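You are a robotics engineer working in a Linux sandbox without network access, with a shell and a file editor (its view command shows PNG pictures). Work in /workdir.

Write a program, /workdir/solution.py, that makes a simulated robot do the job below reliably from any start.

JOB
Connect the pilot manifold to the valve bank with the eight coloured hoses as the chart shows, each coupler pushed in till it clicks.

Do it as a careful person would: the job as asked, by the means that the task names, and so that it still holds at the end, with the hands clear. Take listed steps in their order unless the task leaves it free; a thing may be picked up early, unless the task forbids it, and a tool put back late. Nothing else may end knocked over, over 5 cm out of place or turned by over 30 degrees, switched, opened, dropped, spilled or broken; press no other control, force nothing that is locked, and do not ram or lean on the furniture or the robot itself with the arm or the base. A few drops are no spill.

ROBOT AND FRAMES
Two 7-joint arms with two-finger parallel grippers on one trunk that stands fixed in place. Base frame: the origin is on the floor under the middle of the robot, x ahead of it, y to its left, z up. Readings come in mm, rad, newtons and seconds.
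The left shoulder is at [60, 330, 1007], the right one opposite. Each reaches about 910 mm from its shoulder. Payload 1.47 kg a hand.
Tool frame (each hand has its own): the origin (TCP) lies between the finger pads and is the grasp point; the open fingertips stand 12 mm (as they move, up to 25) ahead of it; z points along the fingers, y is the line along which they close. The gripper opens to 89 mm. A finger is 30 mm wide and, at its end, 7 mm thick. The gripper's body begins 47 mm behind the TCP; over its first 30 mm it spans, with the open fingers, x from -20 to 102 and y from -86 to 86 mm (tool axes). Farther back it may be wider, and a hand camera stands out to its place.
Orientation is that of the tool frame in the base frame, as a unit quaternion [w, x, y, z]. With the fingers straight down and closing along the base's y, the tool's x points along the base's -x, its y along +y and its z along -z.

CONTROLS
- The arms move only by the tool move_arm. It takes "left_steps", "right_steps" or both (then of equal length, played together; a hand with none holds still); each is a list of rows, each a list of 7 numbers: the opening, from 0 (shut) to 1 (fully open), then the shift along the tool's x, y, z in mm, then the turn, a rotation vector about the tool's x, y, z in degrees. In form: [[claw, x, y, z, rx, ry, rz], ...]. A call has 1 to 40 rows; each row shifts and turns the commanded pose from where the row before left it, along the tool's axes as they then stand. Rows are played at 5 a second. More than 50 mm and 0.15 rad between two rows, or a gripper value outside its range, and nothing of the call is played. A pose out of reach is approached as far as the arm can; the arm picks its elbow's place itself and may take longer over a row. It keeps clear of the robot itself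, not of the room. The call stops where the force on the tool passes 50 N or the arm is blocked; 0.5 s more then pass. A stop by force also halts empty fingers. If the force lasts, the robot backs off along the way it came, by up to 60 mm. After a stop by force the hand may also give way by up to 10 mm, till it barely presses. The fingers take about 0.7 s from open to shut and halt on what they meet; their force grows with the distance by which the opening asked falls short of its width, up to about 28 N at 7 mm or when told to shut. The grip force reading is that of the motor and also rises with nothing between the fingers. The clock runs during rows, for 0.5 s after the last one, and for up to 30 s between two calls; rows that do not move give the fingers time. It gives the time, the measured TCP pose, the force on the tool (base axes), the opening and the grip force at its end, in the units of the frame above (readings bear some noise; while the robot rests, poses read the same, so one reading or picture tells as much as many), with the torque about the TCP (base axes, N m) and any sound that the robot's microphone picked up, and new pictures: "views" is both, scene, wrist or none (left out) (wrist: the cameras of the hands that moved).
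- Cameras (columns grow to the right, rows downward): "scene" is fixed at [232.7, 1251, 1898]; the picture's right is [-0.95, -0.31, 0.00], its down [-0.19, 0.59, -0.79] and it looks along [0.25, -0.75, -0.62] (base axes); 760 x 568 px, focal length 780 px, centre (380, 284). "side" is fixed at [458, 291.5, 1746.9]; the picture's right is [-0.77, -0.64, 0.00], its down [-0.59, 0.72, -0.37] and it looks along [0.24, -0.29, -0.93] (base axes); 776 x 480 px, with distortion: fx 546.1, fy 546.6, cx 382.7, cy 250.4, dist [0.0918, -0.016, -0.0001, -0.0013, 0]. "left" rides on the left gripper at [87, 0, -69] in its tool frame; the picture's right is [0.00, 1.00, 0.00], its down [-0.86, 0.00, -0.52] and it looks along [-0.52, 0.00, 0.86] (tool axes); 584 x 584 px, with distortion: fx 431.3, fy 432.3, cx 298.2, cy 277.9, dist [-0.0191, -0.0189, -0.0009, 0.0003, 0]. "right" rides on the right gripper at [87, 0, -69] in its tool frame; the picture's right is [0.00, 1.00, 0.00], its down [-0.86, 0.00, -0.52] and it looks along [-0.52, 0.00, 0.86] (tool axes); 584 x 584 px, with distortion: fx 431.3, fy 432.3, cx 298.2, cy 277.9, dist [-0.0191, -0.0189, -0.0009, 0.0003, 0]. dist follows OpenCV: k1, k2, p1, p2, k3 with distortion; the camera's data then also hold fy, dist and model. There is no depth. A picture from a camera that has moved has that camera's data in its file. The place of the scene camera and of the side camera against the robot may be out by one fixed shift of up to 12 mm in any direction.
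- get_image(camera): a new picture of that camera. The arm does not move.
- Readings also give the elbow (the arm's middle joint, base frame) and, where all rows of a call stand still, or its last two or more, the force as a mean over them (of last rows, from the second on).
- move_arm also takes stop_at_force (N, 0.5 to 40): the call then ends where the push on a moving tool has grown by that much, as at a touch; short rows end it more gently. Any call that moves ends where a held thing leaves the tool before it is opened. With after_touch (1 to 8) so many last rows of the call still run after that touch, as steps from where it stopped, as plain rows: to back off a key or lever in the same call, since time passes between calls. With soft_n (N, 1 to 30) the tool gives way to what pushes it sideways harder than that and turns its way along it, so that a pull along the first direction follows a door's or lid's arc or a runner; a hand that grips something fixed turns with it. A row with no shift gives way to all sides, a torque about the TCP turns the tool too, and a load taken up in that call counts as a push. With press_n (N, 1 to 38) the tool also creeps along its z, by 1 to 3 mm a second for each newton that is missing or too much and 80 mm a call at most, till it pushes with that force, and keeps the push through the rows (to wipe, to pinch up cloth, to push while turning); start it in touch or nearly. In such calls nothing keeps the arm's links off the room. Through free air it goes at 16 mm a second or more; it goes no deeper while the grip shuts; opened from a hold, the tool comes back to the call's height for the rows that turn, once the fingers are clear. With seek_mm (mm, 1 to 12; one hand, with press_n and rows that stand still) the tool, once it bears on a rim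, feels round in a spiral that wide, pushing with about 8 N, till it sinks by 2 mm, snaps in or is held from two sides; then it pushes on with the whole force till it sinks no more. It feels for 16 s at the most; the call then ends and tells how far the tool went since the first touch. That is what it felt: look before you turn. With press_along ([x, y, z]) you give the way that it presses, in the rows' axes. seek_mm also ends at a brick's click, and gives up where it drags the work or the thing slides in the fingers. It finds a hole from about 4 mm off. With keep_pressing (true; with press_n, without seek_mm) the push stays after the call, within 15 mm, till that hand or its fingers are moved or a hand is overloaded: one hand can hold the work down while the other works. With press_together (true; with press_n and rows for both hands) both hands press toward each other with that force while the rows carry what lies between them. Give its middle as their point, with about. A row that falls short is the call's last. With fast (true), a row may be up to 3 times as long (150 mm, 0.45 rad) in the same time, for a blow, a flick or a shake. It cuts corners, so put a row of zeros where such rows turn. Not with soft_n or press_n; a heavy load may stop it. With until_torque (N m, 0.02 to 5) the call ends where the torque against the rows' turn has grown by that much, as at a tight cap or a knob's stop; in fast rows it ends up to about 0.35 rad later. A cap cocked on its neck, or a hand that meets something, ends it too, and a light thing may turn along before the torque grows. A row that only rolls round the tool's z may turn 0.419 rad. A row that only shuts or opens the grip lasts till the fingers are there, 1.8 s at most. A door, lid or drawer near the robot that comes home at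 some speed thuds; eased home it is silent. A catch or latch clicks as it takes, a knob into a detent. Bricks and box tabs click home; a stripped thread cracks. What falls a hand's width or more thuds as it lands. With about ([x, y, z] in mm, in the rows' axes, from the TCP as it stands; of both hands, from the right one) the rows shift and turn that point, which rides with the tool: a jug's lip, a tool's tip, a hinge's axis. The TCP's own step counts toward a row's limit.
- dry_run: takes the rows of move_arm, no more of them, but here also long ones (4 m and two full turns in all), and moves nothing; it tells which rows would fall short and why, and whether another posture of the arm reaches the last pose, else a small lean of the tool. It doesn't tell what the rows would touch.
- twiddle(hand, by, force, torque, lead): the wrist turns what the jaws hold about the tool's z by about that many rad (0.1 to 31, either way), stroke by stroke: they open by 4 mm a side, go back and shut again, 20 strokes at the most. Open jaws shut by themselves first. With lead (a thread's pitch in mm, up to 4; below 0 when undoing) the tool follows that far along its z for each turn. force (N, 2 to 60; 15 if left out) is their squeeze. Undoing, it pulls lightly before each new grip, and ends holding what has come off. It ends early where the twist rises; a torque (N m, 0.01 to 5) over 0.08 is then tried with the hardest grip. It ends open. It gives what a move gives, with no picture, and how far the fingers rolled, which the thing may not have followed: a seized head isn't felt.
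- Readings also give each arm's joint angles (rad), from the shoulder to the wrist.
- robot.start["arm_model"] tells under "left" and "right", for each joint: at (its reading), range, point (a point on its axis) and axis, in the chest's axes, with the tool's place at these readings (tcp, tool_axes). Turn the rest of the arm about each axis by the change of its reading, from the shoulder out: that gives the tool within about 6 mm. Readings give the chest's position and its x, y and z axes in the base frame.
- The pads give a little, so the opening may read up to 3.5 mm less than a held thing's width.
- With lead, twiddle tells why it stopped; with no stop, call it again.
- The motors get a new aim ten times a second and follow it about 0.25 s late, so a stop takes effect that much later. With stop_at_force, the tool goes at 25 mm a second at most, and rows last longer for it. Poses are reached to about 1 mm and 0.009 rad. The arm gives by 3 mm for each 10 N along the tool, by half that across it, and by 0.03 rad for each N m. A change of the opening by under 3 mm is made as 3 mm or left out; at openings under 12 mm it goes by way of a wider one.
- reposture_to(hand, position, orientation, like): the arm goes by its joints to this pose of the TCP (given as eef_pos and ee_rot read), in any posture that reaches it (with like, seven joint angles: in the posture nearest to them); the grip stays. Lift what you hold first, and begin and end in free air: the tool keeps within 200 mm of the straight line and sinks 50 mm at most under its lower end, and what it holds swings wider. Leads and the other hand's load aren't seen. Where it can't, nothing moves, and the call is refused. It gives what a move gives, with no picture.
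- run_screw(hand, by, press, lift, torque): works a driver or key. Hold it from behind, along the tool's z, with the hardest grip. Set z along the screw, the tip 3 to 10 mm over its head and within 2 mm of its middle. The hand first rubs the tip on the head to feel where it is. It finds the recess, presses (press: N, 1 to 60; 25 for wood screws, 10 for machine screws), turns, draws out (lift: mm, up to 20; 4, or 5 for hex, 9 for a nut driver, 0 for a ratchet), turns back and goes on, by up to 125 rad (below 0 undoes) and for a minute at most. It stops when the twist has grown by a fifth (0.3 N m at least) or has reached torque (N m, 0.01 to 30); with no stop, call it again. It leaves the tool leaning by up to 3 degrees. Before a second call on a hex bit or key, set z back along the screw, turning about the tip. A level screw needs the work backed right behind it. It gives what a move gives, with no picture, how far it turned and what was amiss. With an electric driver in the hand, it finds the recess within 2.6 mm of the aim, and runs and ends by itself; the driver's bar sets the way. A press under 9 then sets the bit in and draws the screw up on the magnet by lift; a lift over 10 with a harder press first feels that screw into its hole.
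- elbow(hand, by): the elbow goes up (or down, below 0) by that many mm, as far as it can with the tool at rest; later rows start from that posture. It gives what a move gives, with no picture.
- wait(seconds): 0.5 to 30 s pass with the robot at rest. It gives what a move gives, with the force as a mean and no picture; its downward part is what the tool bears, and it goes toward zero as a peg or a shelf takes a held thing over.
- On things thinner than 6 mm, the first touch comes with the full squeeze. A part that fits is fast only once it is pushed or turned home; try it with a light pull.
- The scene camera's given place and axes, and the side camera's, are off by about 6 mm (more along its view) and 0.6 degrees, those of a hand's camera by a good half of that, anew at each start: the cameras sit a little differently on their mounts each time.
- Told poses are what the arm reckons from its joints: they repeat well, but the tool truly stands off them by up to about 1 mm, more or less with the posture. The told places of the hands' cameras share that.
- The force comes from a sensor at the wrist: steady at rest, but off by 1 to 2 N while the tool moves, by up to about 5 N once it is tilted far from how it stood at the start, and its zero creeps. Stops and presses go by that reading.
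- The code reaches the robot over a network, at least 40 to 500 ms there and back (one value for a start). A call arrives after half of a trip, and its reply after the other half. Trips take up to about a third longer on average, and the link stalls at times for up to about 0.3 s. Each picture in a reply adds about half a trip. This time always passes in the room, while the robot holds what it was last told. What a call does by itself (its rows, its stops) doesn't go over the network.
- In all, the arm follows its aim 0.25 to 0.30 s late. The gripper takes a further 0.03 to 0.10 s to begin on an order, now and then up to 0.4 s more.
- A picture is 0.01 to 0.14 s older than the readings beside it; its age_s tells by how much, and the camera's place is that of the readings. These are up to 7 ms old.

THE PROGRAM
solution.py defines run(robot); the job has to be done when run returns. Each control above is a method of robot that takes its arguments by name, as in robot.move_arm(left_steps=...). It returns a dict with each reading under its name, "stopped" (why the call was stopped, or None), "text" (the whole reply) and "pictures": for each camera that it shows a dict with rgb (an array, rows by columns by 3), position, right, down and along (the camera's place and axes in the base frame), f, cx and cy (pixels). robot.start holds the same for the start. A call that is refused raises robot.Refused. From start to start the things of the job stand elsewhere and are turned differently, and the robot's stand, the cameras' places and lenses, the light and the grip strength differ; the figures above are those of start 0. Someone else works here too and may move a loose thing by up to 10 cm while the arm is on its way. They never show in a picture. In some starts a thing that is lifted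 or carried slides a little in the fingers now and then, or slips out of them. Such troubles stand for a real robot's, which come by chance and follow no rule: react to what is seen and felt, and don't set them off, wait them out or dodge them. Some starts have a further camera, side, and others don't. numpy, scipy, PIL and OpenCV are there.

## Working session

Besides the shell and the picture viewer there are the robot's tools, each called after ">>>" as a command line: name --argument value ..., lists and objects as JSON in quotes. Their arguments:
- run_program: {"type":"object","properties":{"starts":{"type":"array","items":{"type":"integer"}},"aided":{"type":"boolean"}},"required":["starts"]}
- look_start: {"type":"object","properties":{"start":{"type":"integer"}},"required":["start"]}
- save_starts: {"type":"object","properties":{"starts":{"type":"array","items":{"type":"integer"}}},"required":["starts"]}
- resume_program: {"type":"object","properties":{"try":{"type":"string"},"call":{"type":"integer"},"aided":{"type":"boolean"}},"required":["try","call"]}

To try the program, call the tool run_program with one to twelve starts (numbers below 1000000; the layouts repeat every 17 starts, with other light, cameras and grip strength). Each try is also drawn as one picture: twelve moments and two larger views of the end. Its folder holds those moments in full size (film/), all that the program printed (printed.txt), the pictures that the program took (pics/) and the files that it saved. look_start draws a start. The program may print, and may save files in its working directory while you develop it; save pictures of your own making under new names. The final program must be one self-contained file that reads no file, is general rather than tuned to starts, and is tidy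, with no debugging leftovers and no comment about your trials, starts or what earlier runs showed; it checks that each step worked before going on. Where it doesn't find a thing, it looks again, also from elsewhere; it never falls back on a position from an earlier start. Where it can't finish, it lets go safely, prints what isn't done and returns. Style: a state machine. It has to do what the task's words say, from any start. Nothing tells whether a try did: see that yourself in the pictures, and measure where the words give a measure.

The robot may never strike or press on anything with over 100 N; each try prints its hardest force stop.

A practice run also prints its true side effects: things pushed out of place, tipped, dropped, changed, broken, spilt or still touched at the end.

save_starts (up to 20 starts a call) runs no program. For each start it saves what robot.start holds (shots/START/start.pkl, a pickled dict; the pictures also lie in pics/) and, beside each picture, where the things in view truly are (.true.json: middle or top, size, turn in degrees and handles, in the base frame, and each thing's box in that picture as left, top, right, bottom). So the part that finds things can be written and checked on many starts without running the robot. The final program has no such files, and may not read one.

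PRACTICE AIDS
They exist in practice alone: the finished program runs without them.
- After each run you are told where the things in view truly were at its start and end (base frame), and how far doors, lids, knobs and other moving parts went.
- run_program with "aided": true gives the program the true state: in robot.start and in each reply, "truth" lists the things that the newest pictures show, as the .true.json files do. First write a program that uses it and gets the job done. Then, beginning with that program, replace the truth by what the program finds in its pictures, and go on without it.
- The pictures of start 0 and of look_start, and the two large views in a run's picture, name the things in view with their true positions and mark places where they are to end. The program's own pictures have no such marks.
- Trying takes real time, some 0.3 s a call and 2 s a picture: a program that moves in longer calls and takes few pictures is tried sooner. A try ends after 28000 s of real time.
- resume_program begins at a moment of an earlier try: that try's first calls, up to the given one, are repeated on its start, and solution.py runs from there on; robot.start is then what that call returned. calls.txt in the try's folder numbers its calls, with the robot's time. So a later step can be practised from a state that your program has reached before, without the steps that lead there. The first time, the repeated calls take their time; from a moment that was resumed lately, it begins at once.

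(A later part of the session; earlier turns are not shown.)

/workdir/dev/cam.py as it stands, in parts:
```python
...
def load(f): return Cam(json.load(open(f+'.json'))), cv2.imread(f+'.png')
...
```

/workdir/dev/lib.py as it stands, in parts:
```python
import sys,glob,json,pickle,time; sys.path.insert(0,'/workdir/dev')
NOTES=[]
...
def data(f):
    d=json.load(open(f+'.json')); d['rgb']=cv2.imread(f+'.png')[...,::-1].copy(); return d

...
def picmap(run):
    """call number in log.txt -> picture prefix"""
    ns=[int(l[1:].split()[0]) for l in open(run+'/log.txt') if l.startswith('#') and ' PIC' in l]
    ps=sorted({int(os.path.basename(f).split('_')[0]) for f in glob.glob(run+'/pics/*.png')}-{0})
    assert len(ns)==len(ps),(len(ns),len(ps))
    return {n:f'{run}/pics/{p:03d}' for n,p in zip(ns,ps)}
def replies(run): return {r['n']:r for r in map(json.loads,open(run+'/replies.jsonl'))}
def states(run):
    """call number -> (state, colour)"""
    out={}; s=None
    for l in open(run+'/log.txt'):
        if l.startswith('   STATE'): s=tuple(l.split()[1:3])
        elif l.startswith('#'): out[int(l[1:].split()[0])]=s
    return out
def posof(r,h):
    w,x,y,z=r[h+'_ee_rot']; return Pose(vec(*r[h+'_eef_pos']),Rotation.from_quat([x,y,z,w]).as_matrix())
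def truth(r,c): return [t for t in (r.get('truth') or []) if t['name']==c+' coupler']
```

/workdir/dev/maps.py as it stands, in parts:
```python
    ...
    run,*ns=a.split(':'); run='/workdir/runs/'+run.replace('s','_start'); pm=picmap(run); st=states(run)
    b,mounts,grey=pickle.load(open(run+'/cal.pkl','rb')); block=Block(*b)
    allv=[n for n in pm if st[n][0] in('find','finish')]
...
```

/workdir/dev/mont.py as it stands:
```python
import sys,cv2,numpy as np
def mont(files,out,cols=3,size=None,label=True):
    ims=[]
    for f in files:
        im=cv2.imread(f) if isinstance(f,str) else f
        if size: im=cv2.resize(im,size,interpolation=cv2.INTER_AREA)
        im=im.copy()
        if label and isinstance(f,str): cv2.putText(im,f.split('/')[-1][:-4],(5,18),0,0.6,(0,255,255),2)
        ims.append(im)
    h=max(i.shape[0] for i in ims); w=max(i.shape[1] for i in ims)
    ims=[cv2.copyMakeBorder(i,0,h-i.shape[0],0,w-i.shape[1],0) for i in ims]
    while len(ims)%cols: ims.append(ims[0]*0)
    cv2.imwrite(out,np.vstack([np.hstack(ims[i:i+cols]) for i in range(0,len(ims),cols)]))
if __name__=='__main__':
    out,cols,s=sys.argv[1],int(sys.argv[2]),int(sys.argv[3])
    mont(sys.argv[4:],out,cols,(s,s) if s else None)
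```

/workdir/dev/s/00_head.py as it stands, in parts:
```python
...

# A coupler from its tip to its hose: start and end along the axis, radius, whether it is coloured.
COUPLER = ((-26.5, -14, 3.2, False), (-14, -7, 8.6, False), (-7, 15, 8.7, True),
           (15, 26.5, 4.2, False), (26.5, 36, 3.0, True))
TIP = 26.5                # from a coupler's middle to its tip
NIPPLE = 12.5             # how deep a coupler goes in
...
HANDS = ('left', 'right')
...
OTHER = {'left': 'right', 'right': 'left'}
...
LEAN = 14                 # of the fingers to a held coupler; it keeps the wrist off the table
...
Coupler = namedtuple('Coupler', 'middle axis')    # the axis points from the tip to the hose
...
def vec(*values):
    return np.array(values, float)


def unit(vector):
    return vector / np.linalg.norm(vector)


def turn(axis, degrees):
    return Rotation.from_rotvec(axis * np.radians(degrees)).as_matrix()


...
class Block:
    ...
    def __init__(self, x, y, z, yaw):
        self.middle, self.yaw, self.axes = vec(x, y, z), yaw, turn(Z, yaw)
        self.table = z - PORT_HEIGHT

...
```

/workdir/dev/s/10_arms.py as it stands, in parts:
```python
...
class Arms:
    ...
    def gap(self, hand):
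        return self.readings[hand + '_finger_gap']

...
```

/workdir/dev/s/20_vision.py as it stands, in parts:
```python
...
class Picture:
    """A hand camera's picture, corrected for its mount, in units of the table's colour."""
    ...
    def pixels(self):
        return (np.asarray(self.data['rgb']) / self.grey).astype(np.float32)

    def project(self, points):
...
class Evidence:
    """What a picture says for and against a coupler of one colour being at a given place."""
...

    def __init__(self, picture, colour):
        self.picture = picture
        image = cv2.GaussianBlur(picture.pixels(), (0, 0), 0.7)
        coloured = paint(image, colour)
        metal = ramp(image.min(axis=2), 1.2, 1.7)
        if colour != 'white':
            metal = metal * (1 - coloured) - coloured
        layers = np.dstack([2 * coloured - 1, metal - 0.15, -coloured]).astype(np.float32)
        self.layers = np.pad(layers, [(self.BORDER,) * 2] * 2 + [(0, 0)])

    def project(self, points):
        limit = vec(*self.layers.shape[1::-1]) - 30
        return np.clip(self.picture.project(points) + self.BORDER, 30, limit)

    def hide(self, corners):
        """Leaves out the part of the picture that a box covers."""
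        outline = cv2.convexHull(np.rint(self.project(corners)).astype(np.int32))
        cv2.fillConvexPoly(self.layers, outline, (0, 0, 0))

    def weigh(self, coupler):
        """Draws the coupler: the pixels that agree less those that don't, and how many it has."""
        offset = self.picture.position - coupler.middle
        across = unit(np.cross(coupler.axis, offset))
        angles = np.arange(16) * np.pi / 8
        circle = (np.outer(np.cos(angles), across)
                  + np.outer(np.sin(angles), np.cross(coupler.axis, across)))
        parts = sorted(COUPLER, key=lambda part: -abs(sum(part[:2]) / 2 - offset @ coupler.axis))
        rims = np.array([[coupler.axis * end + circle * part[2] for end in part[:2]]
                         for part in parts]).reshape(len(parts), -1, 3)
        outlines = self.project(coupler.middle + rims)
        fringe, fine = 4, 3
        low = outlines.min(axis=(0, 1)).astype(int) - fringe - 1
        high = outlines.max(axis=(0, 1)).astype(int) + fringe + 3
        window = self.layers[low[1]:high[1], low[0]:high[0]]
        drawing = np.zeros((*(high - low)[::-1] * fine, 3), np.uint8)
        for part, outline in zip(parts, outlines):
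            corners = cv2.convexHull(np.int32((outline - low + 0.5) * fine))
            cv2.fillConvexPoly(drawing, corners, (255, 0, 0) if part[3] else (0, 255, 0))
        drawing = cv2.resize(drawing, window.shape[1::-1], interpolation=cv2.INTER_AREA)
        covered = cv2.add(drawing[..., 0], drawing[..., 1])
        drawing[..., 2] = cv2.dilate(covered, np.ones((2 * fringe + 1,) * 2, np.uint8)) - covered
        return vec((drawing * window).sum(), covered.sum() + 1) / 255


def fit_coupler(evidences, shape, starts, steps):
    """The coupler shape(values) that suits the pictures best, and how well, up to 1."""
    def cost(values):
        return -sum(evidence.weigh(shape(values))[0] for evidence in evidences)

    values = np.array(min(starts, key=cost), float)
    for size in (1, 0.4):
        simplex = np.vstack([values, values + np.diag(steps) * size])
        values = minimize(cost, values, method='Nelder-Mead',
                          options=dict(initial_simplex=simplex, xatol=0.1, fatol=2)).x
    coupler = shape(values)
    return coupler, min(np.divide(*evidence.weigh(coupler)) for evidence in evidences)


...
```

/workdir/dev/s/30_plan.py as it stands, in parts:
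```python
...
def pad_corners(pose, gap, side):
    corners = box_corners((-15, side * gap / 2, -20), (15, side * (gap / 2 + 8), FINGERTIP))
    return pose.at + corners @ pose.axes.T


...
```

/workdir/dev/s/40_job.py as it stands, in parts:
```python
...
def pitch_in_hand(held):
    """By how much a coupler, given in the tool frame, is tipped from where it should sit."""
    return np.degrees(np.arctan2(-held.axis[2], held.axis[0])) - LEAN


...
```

View /tmp/m.png

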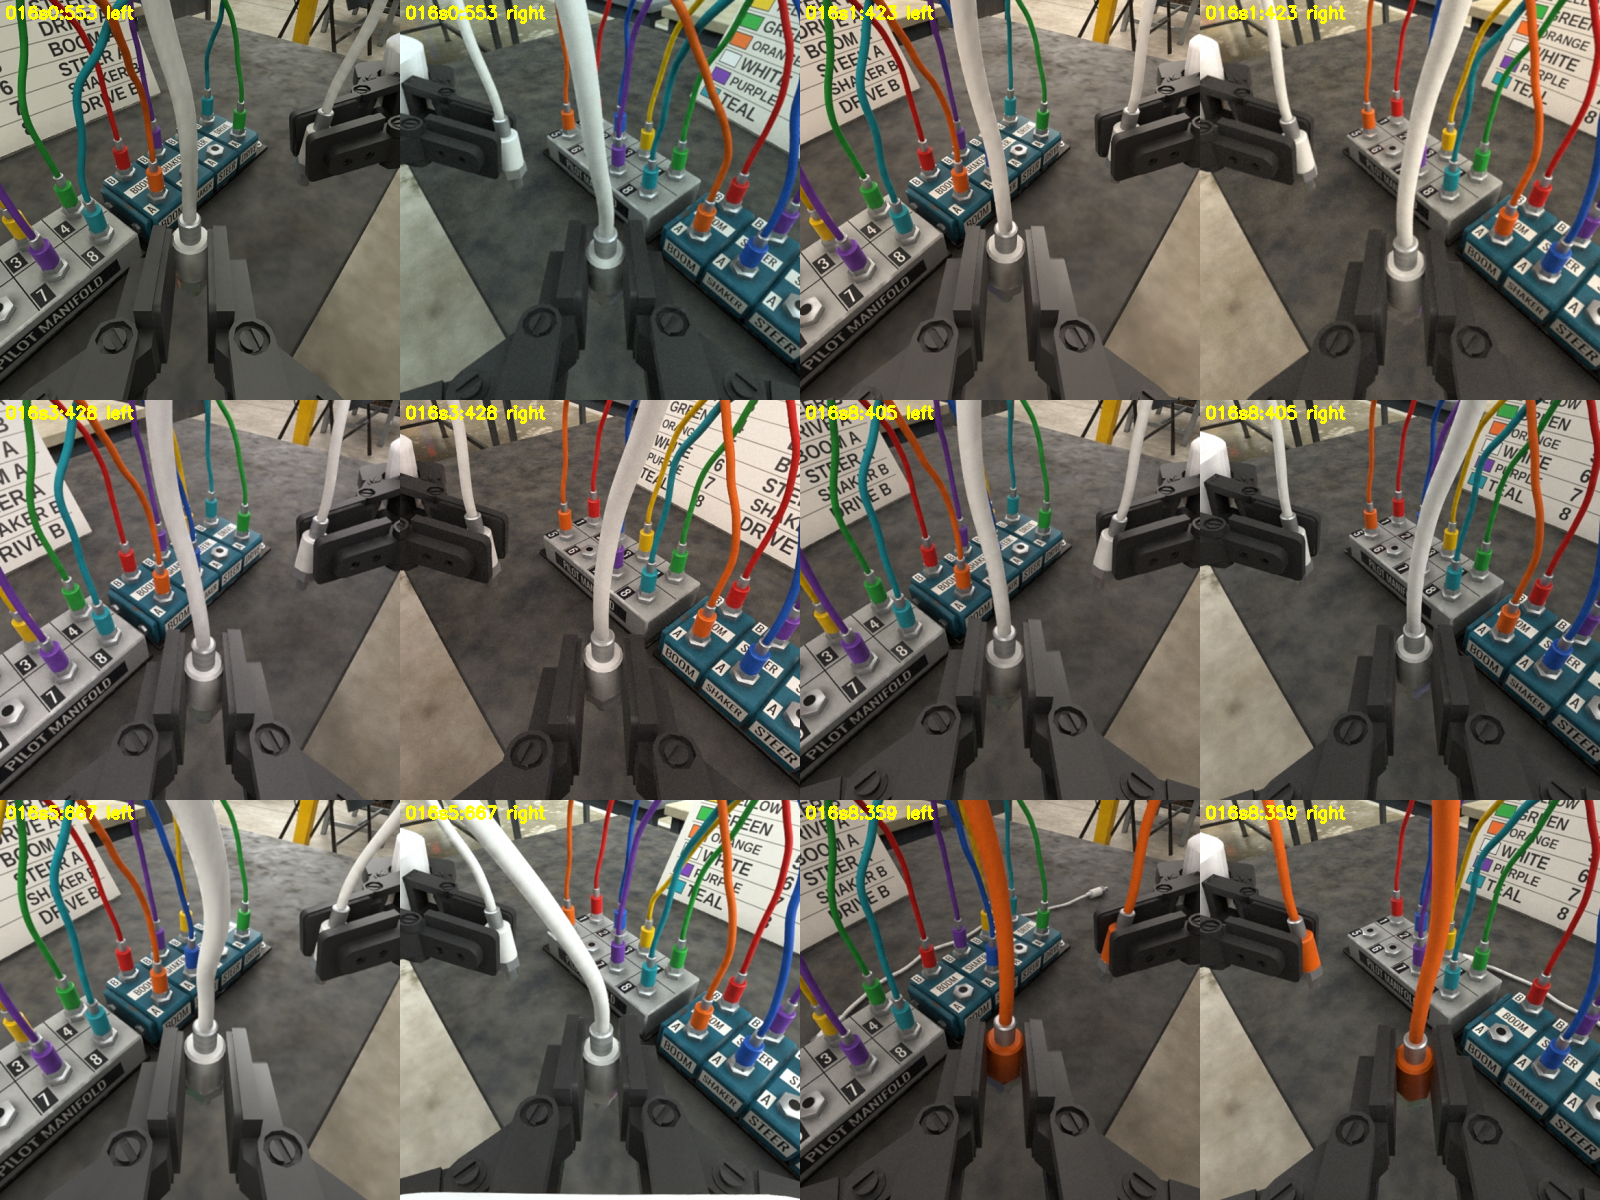

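```bash
cd /workdir && python3 - <<'E'
import re
p='dev/s/00_head.py'; s=open(p).read()
s=s.replace("""# A coupler from its tip to its hose: start and end along the axis, radius, whether it is coloured.
COUPLER = ((-26.5, -14, 3.2, False), (-14, -7, 8.6, False), (-7, 15, 8.7, True),
           (15, 26.5, 4.2, False), (26.5, 36, 3.0, True))
""","""# A coupler from its tip to its hose: each part's start and end along the axis, radius and surface.
METAL, SLEEVE, COLOURED, FRINGE = range(4)
COUPLER = ((-26.5, -14, 3.2, METAL), (-14, -7, 8.6, METAL), (-7, 14.5, 8.7, SLEEVE),
           (14.5, 15, 8.7, COLOURED), (15, 26.5, 4.2, METAL), (26.5, 36, 3.0, COLOURED))
""")
open(p,'w').write(s)
p='dev/s/20_vision.py'; s=open(p).read()
s=s.replace("""    def __init__(self, picture, colour):
        self.picture = picture
""","""    def __init__(self, picture, colour, shaded=False):
        self.picture = picture
""")
s=s.replace("""        if colour != 'white':
            metal = metal * (1 - coloured) - coloured
        layers = np.dstack([2 * coloured - 1, metal - 0.15, -coloured]).astype(np.float32)
""","""        sleeve = 2 * coloured - 1
        if colour != 'white':
            metal = metal * (1 - coloured) - coloured
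        elif shaded:    # a white sleeve in the shade is as dark as the table
            sleeve = np.zeros_like(sleeve)
        layers = np.dstack([metal - 0.15, sleeve, 2 * coloured - 1, -coloured]).astype(np.float32)
""")
s=s.replace("cv2.fillConvexPoly(self.layers, outline, (0, 0, 0))","cv2.fillConvexPoly(self.layers, outline, (0, 0, 0, 0))")
s=s.replace("""        parts = sorted(COUPLER, key=lambda part: -abs(sum(part[:2]) / 2 - offset @ coupler.axis))
""","""        parts = sorted(COUPLER, key=lambda part: -abs(sum(part[:2]) / 2 - offset @ coupler.axis))
""")
s=s.replace("(*(high - low)[::-1] * fine, 3)","(*(high - low)[::-1] * fine, 4)")
s=s.replace("cv2.fillConvexPoly(drawing, corners, (255, 0, 0) if part[3] else (0, 255, 0))","cv2.fillConvexPoly(drawing, corners, (255 * np.eye(4)[part[3]]).tolist())")
s=s.replace("""        covered = cv2.add(drawing[..., 0], drawing[..., 1])
        drawing[..., 2] = cv2.dilate(covered, np.ones((2 * fringe + 1,) * 2, np.uint8)) - covered
        return vec((drawing * window).sum(), covered.sum() + 1) / 255
""","""        covered = drawing.sum(axis=2).clip(0, 255).astype(np.uint8)
        widened = cv2.dilate(covered, np.ones((2 * fringe + 1,) * 2, np.uint8))
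        drawing[..., FRINGE] = widened - covered
        return vec((drawing * window).sum(), covered.sum() + 1) / 255
""")
open(p,'w').write(s)
E
cat > /tmp/g.py <<'E'
import sys; sys.path.insert(0,'/workdir/dev')
from lib import *
ims=[]
for s in (0,1,3,5,8,12):
    run=f'/workdir/runs/016_start{s}'; pm=picmap(run); st=states(run); R=replies(run)
    b,mounts,grey=pickle.load(open(run+'/cal.pkl','rb'))
    for n in pm:
        if st[n][0]!='gauge' or (len(sys.argv)>1 and st[n][1] not in sys.argv[1:]): continue
        c=st[n][1]; P={h:Picture(data(pm[n]+'_'+h),mounts[h],grey[h]) for h in HANDS}; line=f'{s} #{n} {c:7}'
        for hand in HANDS:
            pose=posof(R[n],hand); ev=[]
            for h in (hand,OTHER[hand]):
                ev.append(Evidence(P[h],c,h==hand))
                for side in (1,-1):
                    if side*(P[h].position-pose.at)@pose.axes[:,1]>-20: ev[-1].hide(pad_corners(pose,R[n][hand+'_finger_gap'],side))
            t=time.time()
            cp,q=fit_coupler(ev,lambda v: Coupler(pose.at + pose.axes @ (v[0], 0, v[1]),pose.axes @ turn(Y, LEAN + v[2]) @ X),[(x, z, 0) for x in range(-18, 7, 4) for z in range(5, 30, 3)], (2, 2, 4))
            held=Coupler((cp.middle-pose.at)@pose.axes,cp.axis@pose.axes)
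            line+=' | %5.1f %5.1f p%5.1f q %5.2f %5.2f g%.1f'%(held.middle[0],held.middle[2],pitch_in_hand(held),*[np.divide(*e.weigh(cp)) for e in ev],R[n][hand+'_finger_gap'])
        print(line,flush=True)
E
python3 /tmp/g.py
```

```text
0 #60 red     |  -7.3  24.3 p -0.4 q  0.41  0.36 g16.3 |  -4.1  17.1 p -0.0 q  0.42  0.20 g15.7
0 #116 yellow  |  -7.5  24.4 p -0.3 q  0.38  0.36 g16.6 |  -5.2  16.2 p -0.4 q  0.43  0.21 g15.7
0 #162 green   |  -7.1  18.3 p  0.3 q  0.31  0.15 g15.7 |  -4.7  21.9 p  0.9 q  0.38  0.26 g16.6
0 #208 purple  |  -7.1  24.0 p -0.4 q  0.39  0.27 g16.6 |  -4.8  16.1 p -0.3 q  0.38  0.14 g16.0
0 #266 blue    |  -6.8  17.8 p -0.2 q  0.40  0.17 g15.7 |  -4.8  21.5 p  0.8 q  0.44  0.29 g16.6
0 #323 teal    |  -5.9  18.0 p -0.4 q  0.43 -0.19 g16.3 |  -5.2  21.8 p  1.2 q  0.40  0.28 g16.6
0 #348 teal    |  -7.5  18.9 p -0.7 q  0.44  0.20 g16.3 |  -4.8  21.4 p  1.0 q  0.37  0.29 g16.6
0 #458 teal    |  -5.6  23.2 p -2.4 q  0.40  0.30 g14.4 |  -5.5  16.7 p -0.6 q  0.39  0.19 g16.3
0 #507 orange  |  -6.8  23.9 p  0.0 q  0.43  0.34 g16.3 |  -1.9  11.8 p  6.1 q  0.37  0.10 g15.7
0 #553 white   |  -5.5  27.4 p -3.0 q  0.15  0.32 g14.7 |  -4.2  12.6 p -4.4 q  0.07  0.05 g16.0
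1 #60 red     |  -5.0  23.0 p -0.7 q  0.49  0.36 g16.8 |  -5.7  18.2 p -0.3 q  0.49  0.17 g15.6
1 #116 yellow  |  -5.7  23.5 p -0.5 q  0.51  0.38 g16.8 |  -4.3  17.5 p  1.1 q  0.49  0.19 g15.6
1 #163 green   |  -3.2  16.0 p  0.6 q  0.40  0.15 g15.6 |  -4.9  23.0 p  2.7 q  0.43  0.24 g16.4
1 #210 purple  |  -5.3  23.4 p  0.1 q  0.44  0.30 g16.8 |  -4.0  16.6 p  0.6 q  0.42  0.08 g15.6
1 #267 blue    |  -5.3  18.1 p -0.6 q  0.48  0.24 g16.0 |  -5.3  26.1 p -4.4 q  0.47  0.30 g14.4
1 #313 teal    |  -4.0  27.2 p  1.2 q  0.45  0.39 g14.8 |  -3.9  15.3 p  0.3 q  0.45  0.09 g15.2
1 #363 orange  |  -4.9  23.3 p -0.4 q  0.52  0.38 g16.4 |  -6.1  18.4 p -0.3 q  0.47  0.21 g15.6
1 #423 white   |  -4.2  22.1 p -1.9 q  0.15  0.29 g16.4 |  -2.9   9.6 p-14.8 q  0.19  0.02 g15.6
1 #451 white   |  -3.7  25.9 p -3.2 q  0.12  0.27 g14.8 |  -4.6  13.5 p -7.2 q  0.10  0.05 g15.6
3 #61 red     |  -5.7  22.7 p  0.1 q  0.31  0.32 g16.8 |  -5.1  20.3 p -1.3 q  0.41  0.27 g14.5
3 #117 yellow  |  -7.4  23.4 p  0.2 q  0.35  0.34 g16.8 |  -5.3  18.8 p -0.6 q  0.39  0.28 g14.8
3 #163 green   |  -6.9  16.1 p -2.0 q  0.18  0.14 g15.5 |  -5.1  22.6 p  0.3 q  0.38  0.29 g16.5
3 #209 purple  |  -4.4  22.3 p -0.5 q  0.26  0.25 g16.8 |  -5.9  18.2 p -1.5 q  0.39  0.17 g15.5
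3 #256 blue    |  -6.1  19.1 p  0.1 q  0.24  0.19 g15.5 |  -6.1  23.0 p -0.7 q  0.42  0.32 g16.8
3 #313 teal    |  -6.2  16.5 p -0.2 q  0.27  0.15 g15.2 |  -5.8  22.7 p  0.0 q  0.35  0.32 g16.8
3 #373 orange  |  -4.9  22.9 p  1.0 q  0.36  0.33 g16.8 |  -3.6  17.1 p -0.5 q  0.47  0.21 g15.5
3 #428 white   |  -6.2  13.6 p -6.5 q  0.12  0.09 g15.5 |  -5.5  21.9 p -2.5 q  0.19  0.23 g16.8
3 #457 white   |  -6.3  14.0 p -6.6 q  0.08  0.09 g15.5 |  -5.8  14.8 p -3.6 q  0.25  0.09 g14.8
3 #494 white   |  -2.1  19.5 p  2.1 q  0.12  0.23 g16.8 |  -6.4  14.8 p -7.0 q  0.18  0.03 g16.0
3 #531 white   |  -2.8  20.8 p -2.3 q  0.20  0.23 g16.8 |  -6.0  15.5 p -2.5 q  0.23  0.12 g16.5
3 #569 white   |  -2.4  20.8 p -1.8 q  0.16  0.28 g16.8 |  -6.4  15.5 p -5.0 q  0.27  0.08 g16.5
5 #49 red     |  -3.5  26.7 p -1.5 q  0.49  0.37 g14.8 |  -3.7  16.5 p  0.7 q  0.33  0.15 g14.4
5 #104 yellow  |  -5.1  23.0 p  0.1 q  0.52  0.35 g16.8 |  -5.2  16.6 p -2.4 q  0.25 -0.05 g16.4
5 #133 yellow  |  -4.6  26.0 p -4.9 q  0.47  0.37 g14.4 |  -5.6  18.1 p  0.2 q  0.35  0.20 g15.6
5 #179 green   |  -5.2  17.0 p  0.1 q  0.41  0.12 g15.6 |  -6.8  24.3 p  2.4 q  0.19  0.29 g16.4
5 #226 purple  |  -4.9  23.0 p  0.2 q  0.43  0.25 g16.8 |  -4.9  18.8 p  0.7 q  0.26  0.13 g15.6
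5 #291 blue    |  -5.0  17.0 p  0.5 q  0.47  0.16 g15.6 |  -6.1  27.0 p -3.2 q  0.32  0.35 g14.4
5 #367 teal    |  -6.1  18.3 p -1.1 q  0.44  0.16 g16.0 |  -5.1  28.5 p  0.8 q  0.26  0.35 g14.8
5 #417 orange  |  -4.4  22.9 p  0.9 q  0.52  0.35 g16.4 |  -4.5  19.0 p  1.1 q  0.35  0.22 g14.8
5 #667 white   |  -3.4  21.1 p -3.8 q  0.16  0.26 g16.8 |  -3.5  11.5 p -6.8 q  0.05  0.05 g15.2
8 #49 red     |  -5.2  23.3 p -0.2 q  0.52  0.33 g16.8 |  -5.8  17.4 p -0.8 q  0.39  0.18 g15.6
8 #104 yellow  |  -5.4  17.8 p  1.3 q  0.50  0.27 g15.6 |  -6.1  23.5 p  1.0 q  0.45  0.34 g16.4
8 #150 green   |  -5.5  17.6 p  0.3 q  0.40  0.19 g15.6 |  -5.6  23.3 p  0.8 q  0.32  0.26 g16.8
8 #196 purple  |  -5.5  23.2 p -0.1 q  0.44  0.26 g16.8 |  -6.0  16.7 p -0.1 q  0.36  0.10 g15.6
8 #242 blue    |  -4.4  17.6 p  2.2 q  0.49  0.21 g15.6 |  -5.3  22.9 p -0.3 q  0.43  0.31 g16.8
8 #299 teal    |  -6.0  18.8 p -0.8 q  0.46  0.21 g15.6 |  -5.6  23.4 p  0.8 q  0.40  0.26 g16.8
8 #359 orange  |  -5.3  22.9 p  0.3 q  0.55  0.37 g16.8 |  -5.7  17.1 p -0.0 q  0.44  0.18 g15.6
8 #405 white   |  -5.6  14.4 p -6.6 q  0.15  0.10 g15.6 |  -5.5  22.1 p -2.4 q  0.12  0.25 g16.4
12 #49 red     |  -4.8  23.0 p  1.5 q  0.52  0.27 g16.4 |  -5.7  17.9 p -0.0 q  0.49  0.16 g15.6
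12 #108 yellow  |  -6.0  23.8 p  1.3 q  0.52  0.31 g16.8 |  -4.9  17.3 p -1.4 q  0.47  0.20 g15.6
12 #155 green   |  -4.7  16.1 p  1.5 q  0.48  0.11 g15.6 |  -6.7  23.6 p  2.3 q  0.48  0.26 g16.4
12 #201 purple  |  -5.5  23.4 p  0.8 q  0.45  0.23 g16.8 |  -5.8  17.8 p -0.0 q  0.48  0.13 g15.6
12 #247 blue    |  -3.9  16.9 p  1.0 q  0.47  0.16 g15.6 |  -5.6  27.6 p -1.4 q  0.48  0.35 g14.4
12 #320 teal    |  -5.9  17.3 p-40.9 q  0.42  0.15 g14.4 |  -5.0  16.7 p  6.4 q  0.46  0.12 g16.0
12 #421 teal    |  -3.7  14.7 p  1.5 q  0.47  0.07 g15.2 |  -4.9  22.6 p  1.3 q  0.45  0.23 g14.8
12 #470 orange  |  -5.2  23.5 p  1.6 q  0.51  0.31 g16.4 |  -5.0  17.9 p -0.4 q  0.47  0.15 g15.6
```

```bash
cd /workdir && cat > /tmp/g2.py <<'E'
import sys; sys.path.insert(0,'/workdir/dev')
from lib import *
def draw(im,pic,cp,o,k):
    off=pic.position-cp.middle; a=unit(np.cross(cp.axis,off)); an=np.arange(24)*np.pi/12
    circ=np.outer(np.cos(an),a)+np.outer(np.sin(an),np.cross(cp.axis,a))
    for part in COUPLER:
        pts=pic.project(cp.middle+np.vstack([cp.axis*e+circ*part[2] for e in part[:2]]))
        cv2.polylines(im,[cv2.convexHull(np.int32((pts-o+.5)*k))],True,(0,255,255) if part[3] else (255,0,255),1)
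ims=[]
for a in sys.argv[1:]:
    s,n,hand=a.split(':'); n=int(n)
    run=f'/workdir/runs/016_start{s}'; pm=picmap(run); st=states(run); R=replies(run)
    b,mounts,grey=pickle.load(open(run+'/cal.pkl','rb'))
    c=st[n][1]; P={h:Picture(data(pm[n]+'_'+h),mounts[h],grey[h]) for h in HANDS}
    pose=posof(R[n],hand); ev=[]
    for h in (hand,OTHER[hand]):
        ev.append(Evidence(P[h],c,h==hand))
        for side in (1,-1):
            if side*(P[h].position-pose.at)@pose.axes[:,1]>-20: ev[-1].hide(pad_corners(pose,R[n][hand+'_finger_gap'],side))
    cp,q=fit_coupler(ev,lambda v: Coupler(pose.at + pose.axes @ (v[0], 0, v[1]),pose.axes @ turn(Y, LEAN + v[2]) @ X),[(x, z, 0) for x in range(-18, 7, 4) for z in range(5, 30, 3)], (2, 2, 4))
    for e in ev:
        pic=e.picture; o=(pic.project(cp.middle+8*cp.axis)-(50,80)).astype(int).clip(0,(484,424)); k=3
        im=np.clip(pic.pixels()[o[1]:o[1]+160,o[0]:o[0]+100,::-1]*80,0,255).astype(np.uint8); im=cv2.resize(im,None,fx=k,fy=k,interpolation=cv2.INTER_CUBIC)
        lay=e.layers[300+o[1]:300+o[1]+160,300+o[0]:300+o[0]+100,COLOURED]; lay=cv2.resize(np.uint8(lay*127+127),None,fx=k,fy=k); lay=np.dstack([lay]*3)
        draw(lay,pic,cp,o,k); ims+=[im,lay]
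mont(ims,'/tmp/m.png',4)
E
python3 /tmp/g2.py 8:405:left 1:423:right 0:553:right
```

```text
(no output)
```

View /tmp/m.png

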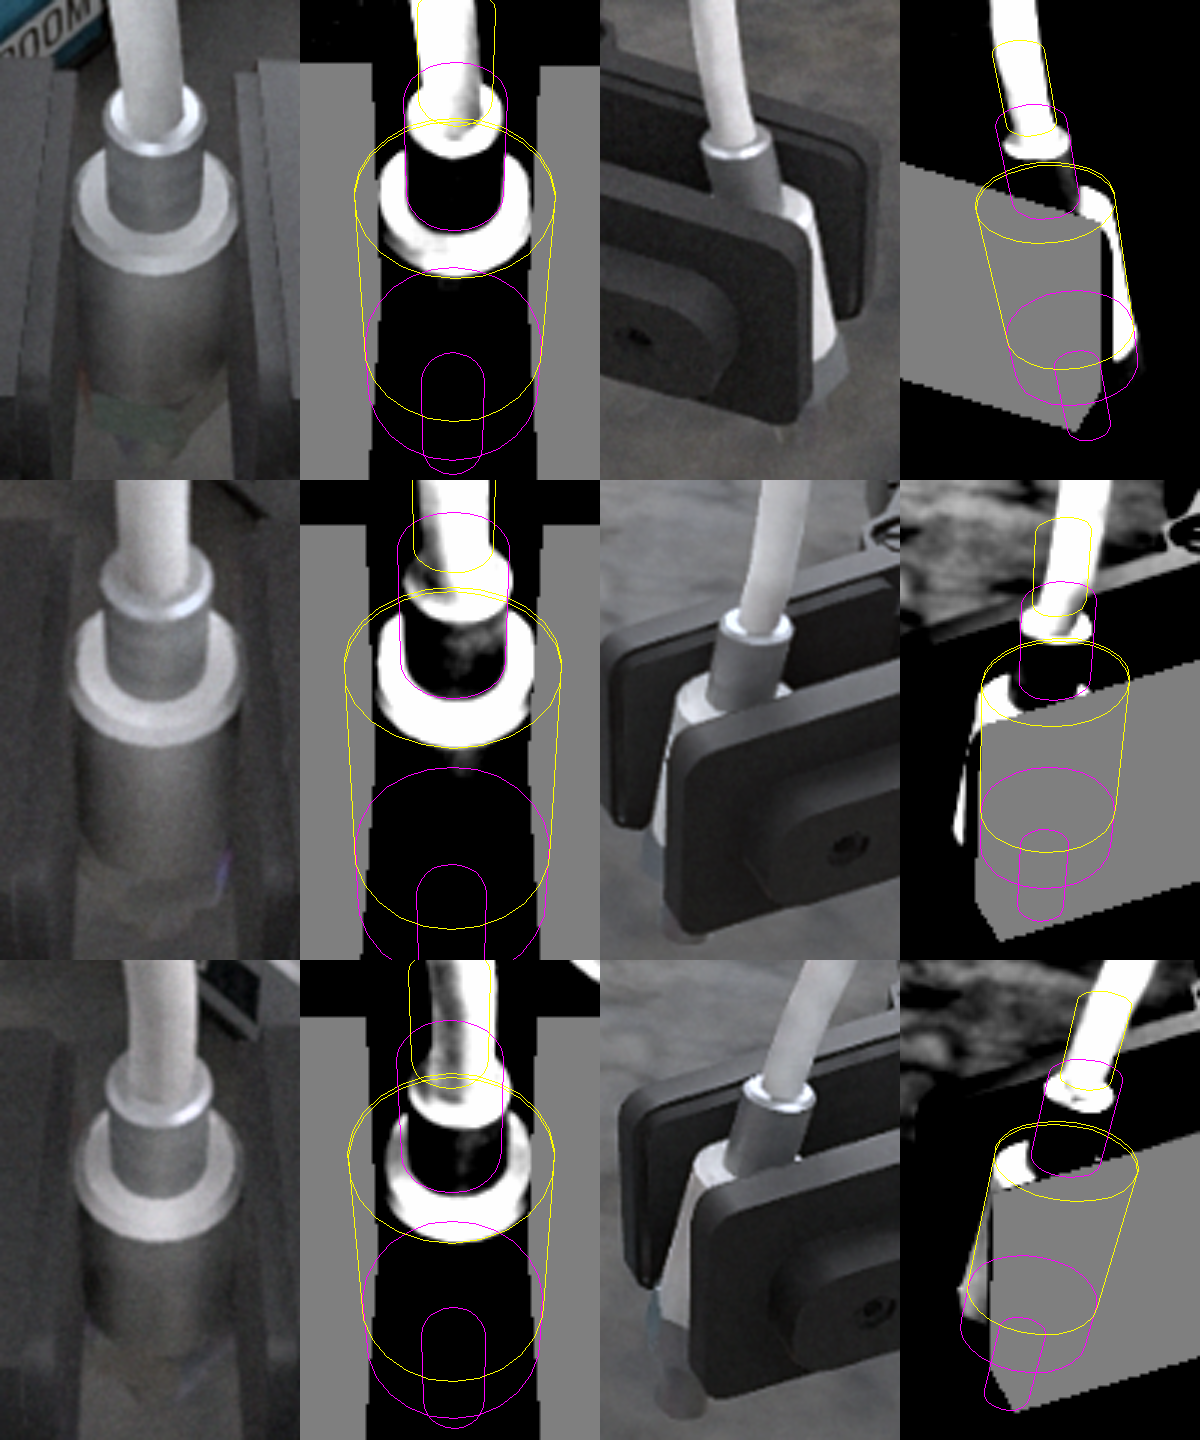

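```bash
cd /workdir && sed -i 's/draw(lay,pic,cp,o,k); ims+=\[im,lay\]/draw(lay,pic,cp,o,k); im2=im.copy(); draw(im2,pic,cp,o,k); ims+=[im2,lay]/' /tmp/g2.py && python3 /tmp/g2.py 8:359:left 8:359:right 1:116:right; grep -o '"name": "red coupler"[^}]*}' runs/016_start8/replies.jsonl | head -2
```

```text
"name": "red coupler", "centre": [743.0, 304.0, 747.0], "size": [17.0, 14.0, 53.0], "yaw": 5.0, "tilt": 90, "foot_top_z": [736.0, 758.0]}
"name": "red coupler", "centre": [816.0, -179.0, 747.0], "size": [17.0, 14.0, 53.0], "yaw": -11.0, "tilt": 90, "foot_top_z": [736.0, 758.0]}
```

View /tmp/m.png

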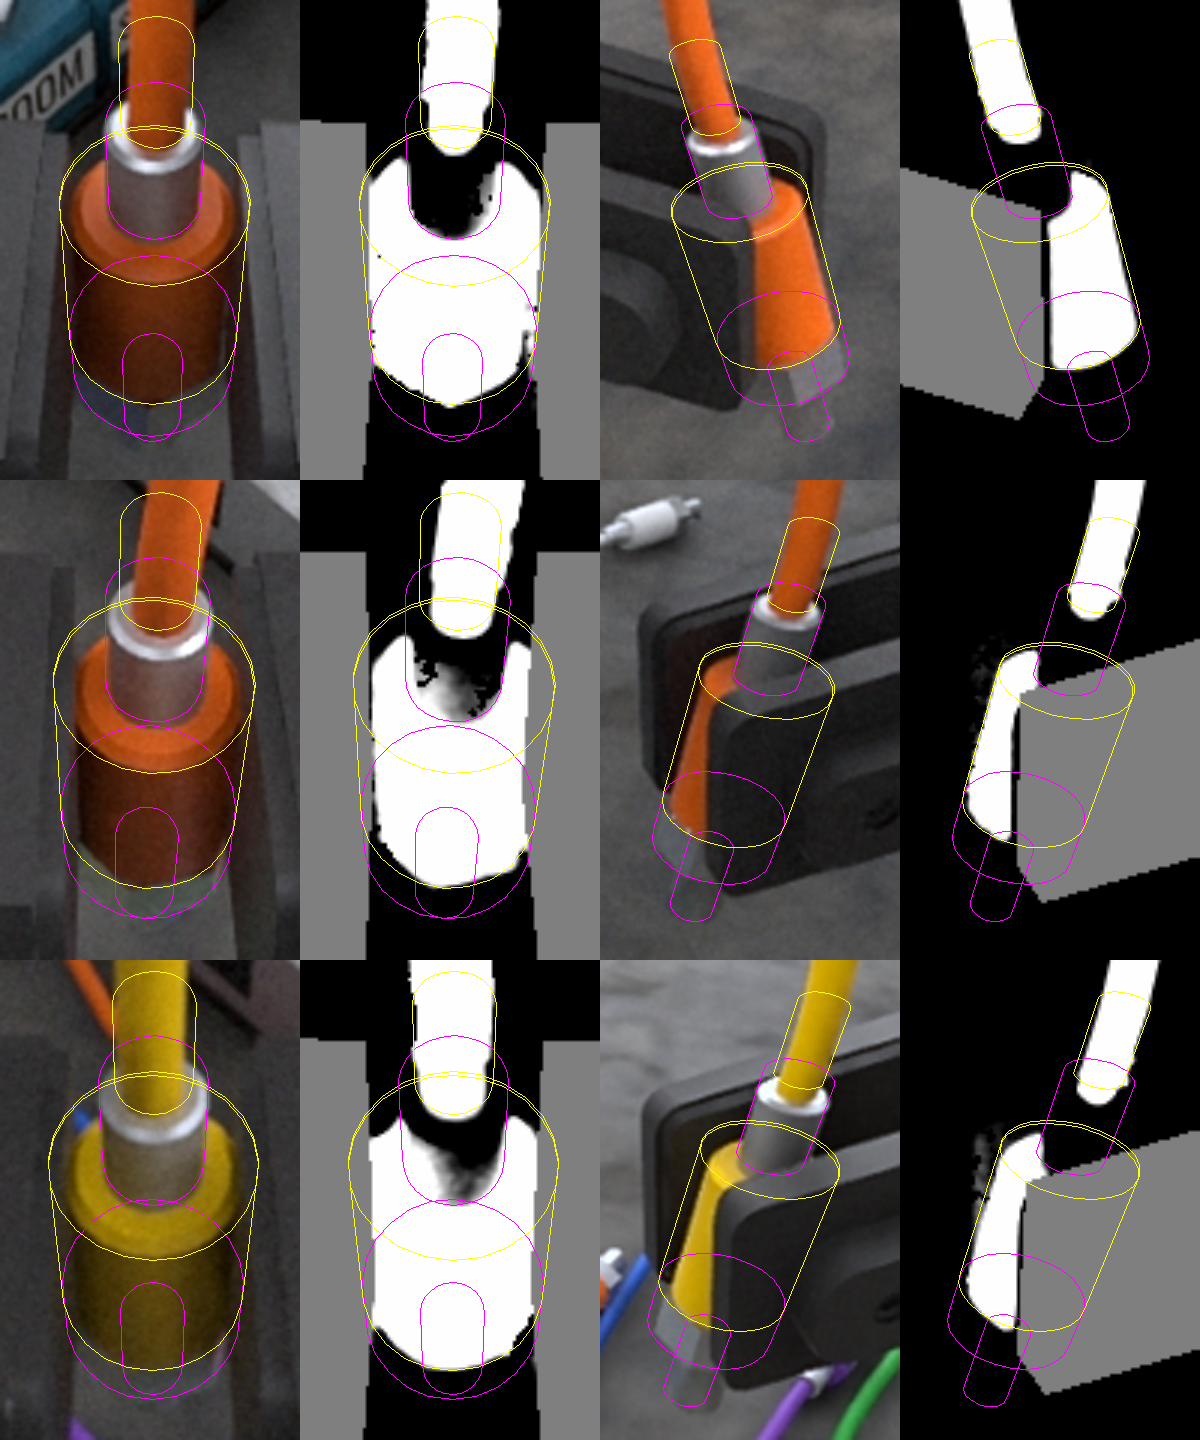

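```bash
cd /workdir && cat > /tmp/g3.py <<'E'
import sys; sys.path.insert(0,'/workdir/dev')
import lib
from lib import *
cases=[]
for s in (0,1,3,5,8,12):
    run=f'/workdir/runs/016_start{s}'; pm=picmap(run); st=states(run); R=replies(run)
    b,mounts,grey=pickle.load(open(run+'/cal.pkl','rb'))
    for n in pm:
        if st[n][0]!='gauge' or st[n][1] not in ('red','blue','orange'): continue
        c=st[n][1]; P={h:Picture(data(pm[n]+'_'+h),mounts[h],grey[h]) for h in HANDS}
        for hand in HANDS:
            pose=posof(R[n],hand); ev=[]
            for h in (hand,OTHER[hand]):
                ev.append(Evidence(P[h],c,h==hand))
                for side in (1,-1):
                    if side*(P[h].position-pose.at)@pose.axes[:,1]>-20: ev[-1].hide(pad_corners(pose,R[n][hand+'_finger_gap'],side))
            T=[vec(*t['centre']) for t in truth(R[n],c)]
            T=min(T,key=lambda t:np.linalg.norm(t-pose.at)) if T else None
            if T is not None and np.linalg.norm(T-pose.at)>40: T=None
            cases.append(dict(ev=ev,pose=pose,T=T,v=None))
def shape(pose): return lambda v: Coupler(pose.at + pose.axes @ (v[0], v[3], v[1]),pose.axes @ turn(Y, LEAN + v[2]) @ X)
def setg(g):
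    rs,zt,rt,zf,rf,rh,rn=g
    lib.COUPLER=((-26.5,-14,3.2,METAL),(-14,-7,rn,METAL),(-7,zt-1,rs,SLEEVE),(zt-1,zt,rt,COLOURED),(zt,zf,rf,METAL),(zf,36,rh,COLOURED))
g=vec(7.6,15,6.8,25.5,4,2.6,8)
for it in range(4):
    setg(g); E=[]; V=[]
    for c in cases:
        cp,q=fit_coupler(c['ev'],shape(c['pose']),[(x, z, 0,0) for x in range(-10, 0, 4) for z in range(14, 30, 3)] if c['v'] is None else [c['v']], (2, 2, 4,.5))
        h=Coupler((cp.middle-c['pose'].at)@c['pose'].axes,cp.axis@c['pose'].axes); c['v']=(h.middle[0],h.middle[2],pitch_in_hand(h),h.middle[1]); c['cp']=cp; V.append(c['v'])
        if c['T'] is not None: E.append((cp.middle-c['T'])@c['pose'].axes)
    print(g,'err',np.mean(E,0),np.std(E,0),len(E),'v',np.median(V,0),np.std(V,0),flush=True)
    def cost(g): setg(g); return -sum(e.weigh(c['cp'])[0] for c in cases for e in c['ev'])
    g=minimize(cost,g,method='Nelder-Mead',options=dict(initial_simplex=np.vstack([g,g+np.eye(7)*.4]),xatol=.03,fatol=20)).x
print(g)
E
python3 /tmp/g3.py
```

```text
[ 7.6 15.   6.8 25.5  4.   2.6  8. ] err [ 0.98  0.1  -0.15] [0.51 0.55 0.73] 36 v [-5.66 20.64 -0.78 -0.07] [1.09 3.65 1.69 0.58]
[ 8.04 15.11  6.77 25.68  3.67  2.83  7.39] err [ 1.02  0.13 -0.04] [0.48 0.57 0.66] 36 v [-5.58 20.73 -0.37 -0.08] [1.06 3.61 1.71 0.59]
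[ 8.04 15.11  6.22 25.67  3.67  2.83  4.36] err [ 1.04  0.13 -0.05] [0.48 0.57 0.66] 36 v [-5.56 20.74 -0.36 -0.08] [1.06 3.61 1.72 0.6 ]
[ 8.04 15.11  6.16 25.67  3.67  2.83  2.64] err [ 1.04  0.13 -0.05] [0.48 0.57 0.66] 36 v [-5.56 20.74 -0.37 -0.08] [1.06 3.61 1.72 0.6 ]
[ 8.04 15.11  6.16 25.67  3.67  2.83  2.64]
```

```bash
cd /workdir && python3 - <<'E'
p='dev/s/00_head.py'; s=open(p).read()
s=s.replace("""COUPLER = ((-26.5, -14, 3.2, METAL), (-14, -7, 8.6, METAL), (-7, 14.5, 8.7, SLEEVE),
           (14.5, 15, 8.7, COLOURED), (15, 26.5, 4.2, METAL), (26.5, 36, 3.0, COLOURED))
""","""COUPLER = ((-26.5, -14, 3.2, METAL), (-14, -7, 8.0, METAL), (-7, 14, 8.0, SLEEVE),
           (14, 15, 7.3, COLOURED), (15, 25.7, 3.8, METAL), (25.7, 36, 2.7, COLOURED))
""")
open(p,'w').write(s)
E
python3 /tmp/g.py white teal green; python3 /tmp/g2.py 8:405:left 1:423:right 0:553:right
```

```text
0 #162 green   |  -7.1  18.2 p -0.3 q  0.36  0.15 g15.7 |  -4.9  21.7 p -0.0 q  0.45  0.34 g16.6
0 #323 teal    |  -6.3  17.9 p -1.3 q  0.51 -0.19 g16.3 |  -5.4  21.3 p -0.2 q  0.47  0.37 g16.6
0 #348 teal    |  -7.8  18.8 p -1.2 q  0.52  0.21 g16.3 |  -5.1  21.1 p -0.2 q  0.43  0.36 g16.6
0 #458 teal    |  -6.0  23.2 p -2.9 q  0.47  0.36 g14.4 |  -5.6  16.8 p -1.1 q  0.47  0.23 g16.3
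0 #553 white   |  -5.9  27.8 p -2.3 q  0.17  0.39 g14.7 |  -5.4  14.0 p -1.2 q  0.08  0.07 g16.0
1 #163 green   |  -3.5  15.9 p -0.1 q  0.48  0.20 g15.6 |  -5.6  22.9 p  1.9 q  0.53  0.33 g16.4
1 #313 teal    |  -4.5  27.0 p  0.2 q  0.55  0.50 g14.8 |  -4.3  15.1 p -0.3 q  0.54  0.16 g15.2
1 #423 white   |  -5.5  22.8 p -1.1 q  0.20  0.32 g16.4 |  -4.3  13.1 p -6.5 q  0.24  0.06 g15.6
1 #451 white   |  -4.3  26.7 p -1.3 q  0.15  0.32 g14.8 |  -6.0  14.5 p -5.1 q  0.13  0.08 g15.6
3 #163 green   |  -7.3  16.3 p -1.9 q  0.23  0.20 g15.5 |  -5.5  22.7 p  0.2 q  0.47  0.32 g16.5
3 #313 teal    |  -6.7  16.6 p -0.2 q  0.33  0.22 g15.2 |  -6.4  22.7 p -1.0 q  0.41  0.36 g16.8
3 #428 white   |  -7.5  14.3 p -5.4 q  0.13  0.12 g15.5 |  -5.8  22.7 p -1.0 q  0.23  0.24 g16.8
3 #457 white   |  -7.2  14.7 p -5.3 q  0.09  0.12 g15.5 |  -6.2  15.6 p -2.3 q  0.26  0.09 g14.8
3 #494 white   |  -3.1  20.2 p  3.7 q  0.13  0.31 g16.8 |  -7.1  15.9 p -4.8 q  0.20  0.03 g16.0
3 #531 white   |  -3.5  21.8 p -0.2 q  0.21  0.28 g16.8 |  -6.2  16.1 p -0.7 q  0.27  0.14 g16.5
3 #569 white   |  -3.9  21.7 p -0.7 q  0.17  0.35 g16.8 |  -6.6  15.9 p -4.0 q  0.30  0.07 g16.5
5 #179 green   |  -5.3  16.5 p -1.3 q  0.48  0.20 g15.6 |  -7.1  24.2 p  2.1 q  0.23  0.37 g16.4
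5 #367 teal    |  -6.7  18.1 p -1.7 q  0.55  0.22 g16.0 |  -5.4  28.0 p -0.5 q  0.30  0.44 g14.8
5 #667 white   |  -4.1  21.8 p -1.5 q  0.23  0.33 g16.8 |  -4.7  12.1 p -5.9 q  0.06  0.08 g15.2
8 #150 green   |  -5.8  17.5 p -0.2 q  0.48  0.25 g15.6 |  -6.0  23.1 p  0.2 q  0.41  0.33 g16.8
8 #299 teal    |  -6.4  18.8 p -1.0 q  0.56  0.28 g15.6 |  -6.1  23.3 p -0.3 q  0.49  0.34 g16.8
8 #405 white   |  -6.9  15.3 p -5.5 q  0.19  0.13 g15.6 |  -6.4  22.8 p -0.9 q  0.18  0.30 g16.4
12 #155 green   |  -5.1  15.7 p  0.1 q  0.57  0.19 g15.6 |  -7.3  23.3 p  1.0 q  0.59  0.34 g16.4
12 #320 teal    |  -6.3  17.7 p-39.9 q  0.48  0.21 g14.4 |  -5.4  16.5 p  5.3 q  0.56  0.18 g16.0
12 #421 teal    |  -4.1  14.4 p  0.7 q  0.56  0.14 g15.2 |  -5.2  22.3 p  0.3 q  0.54  0.31 g14.8
```

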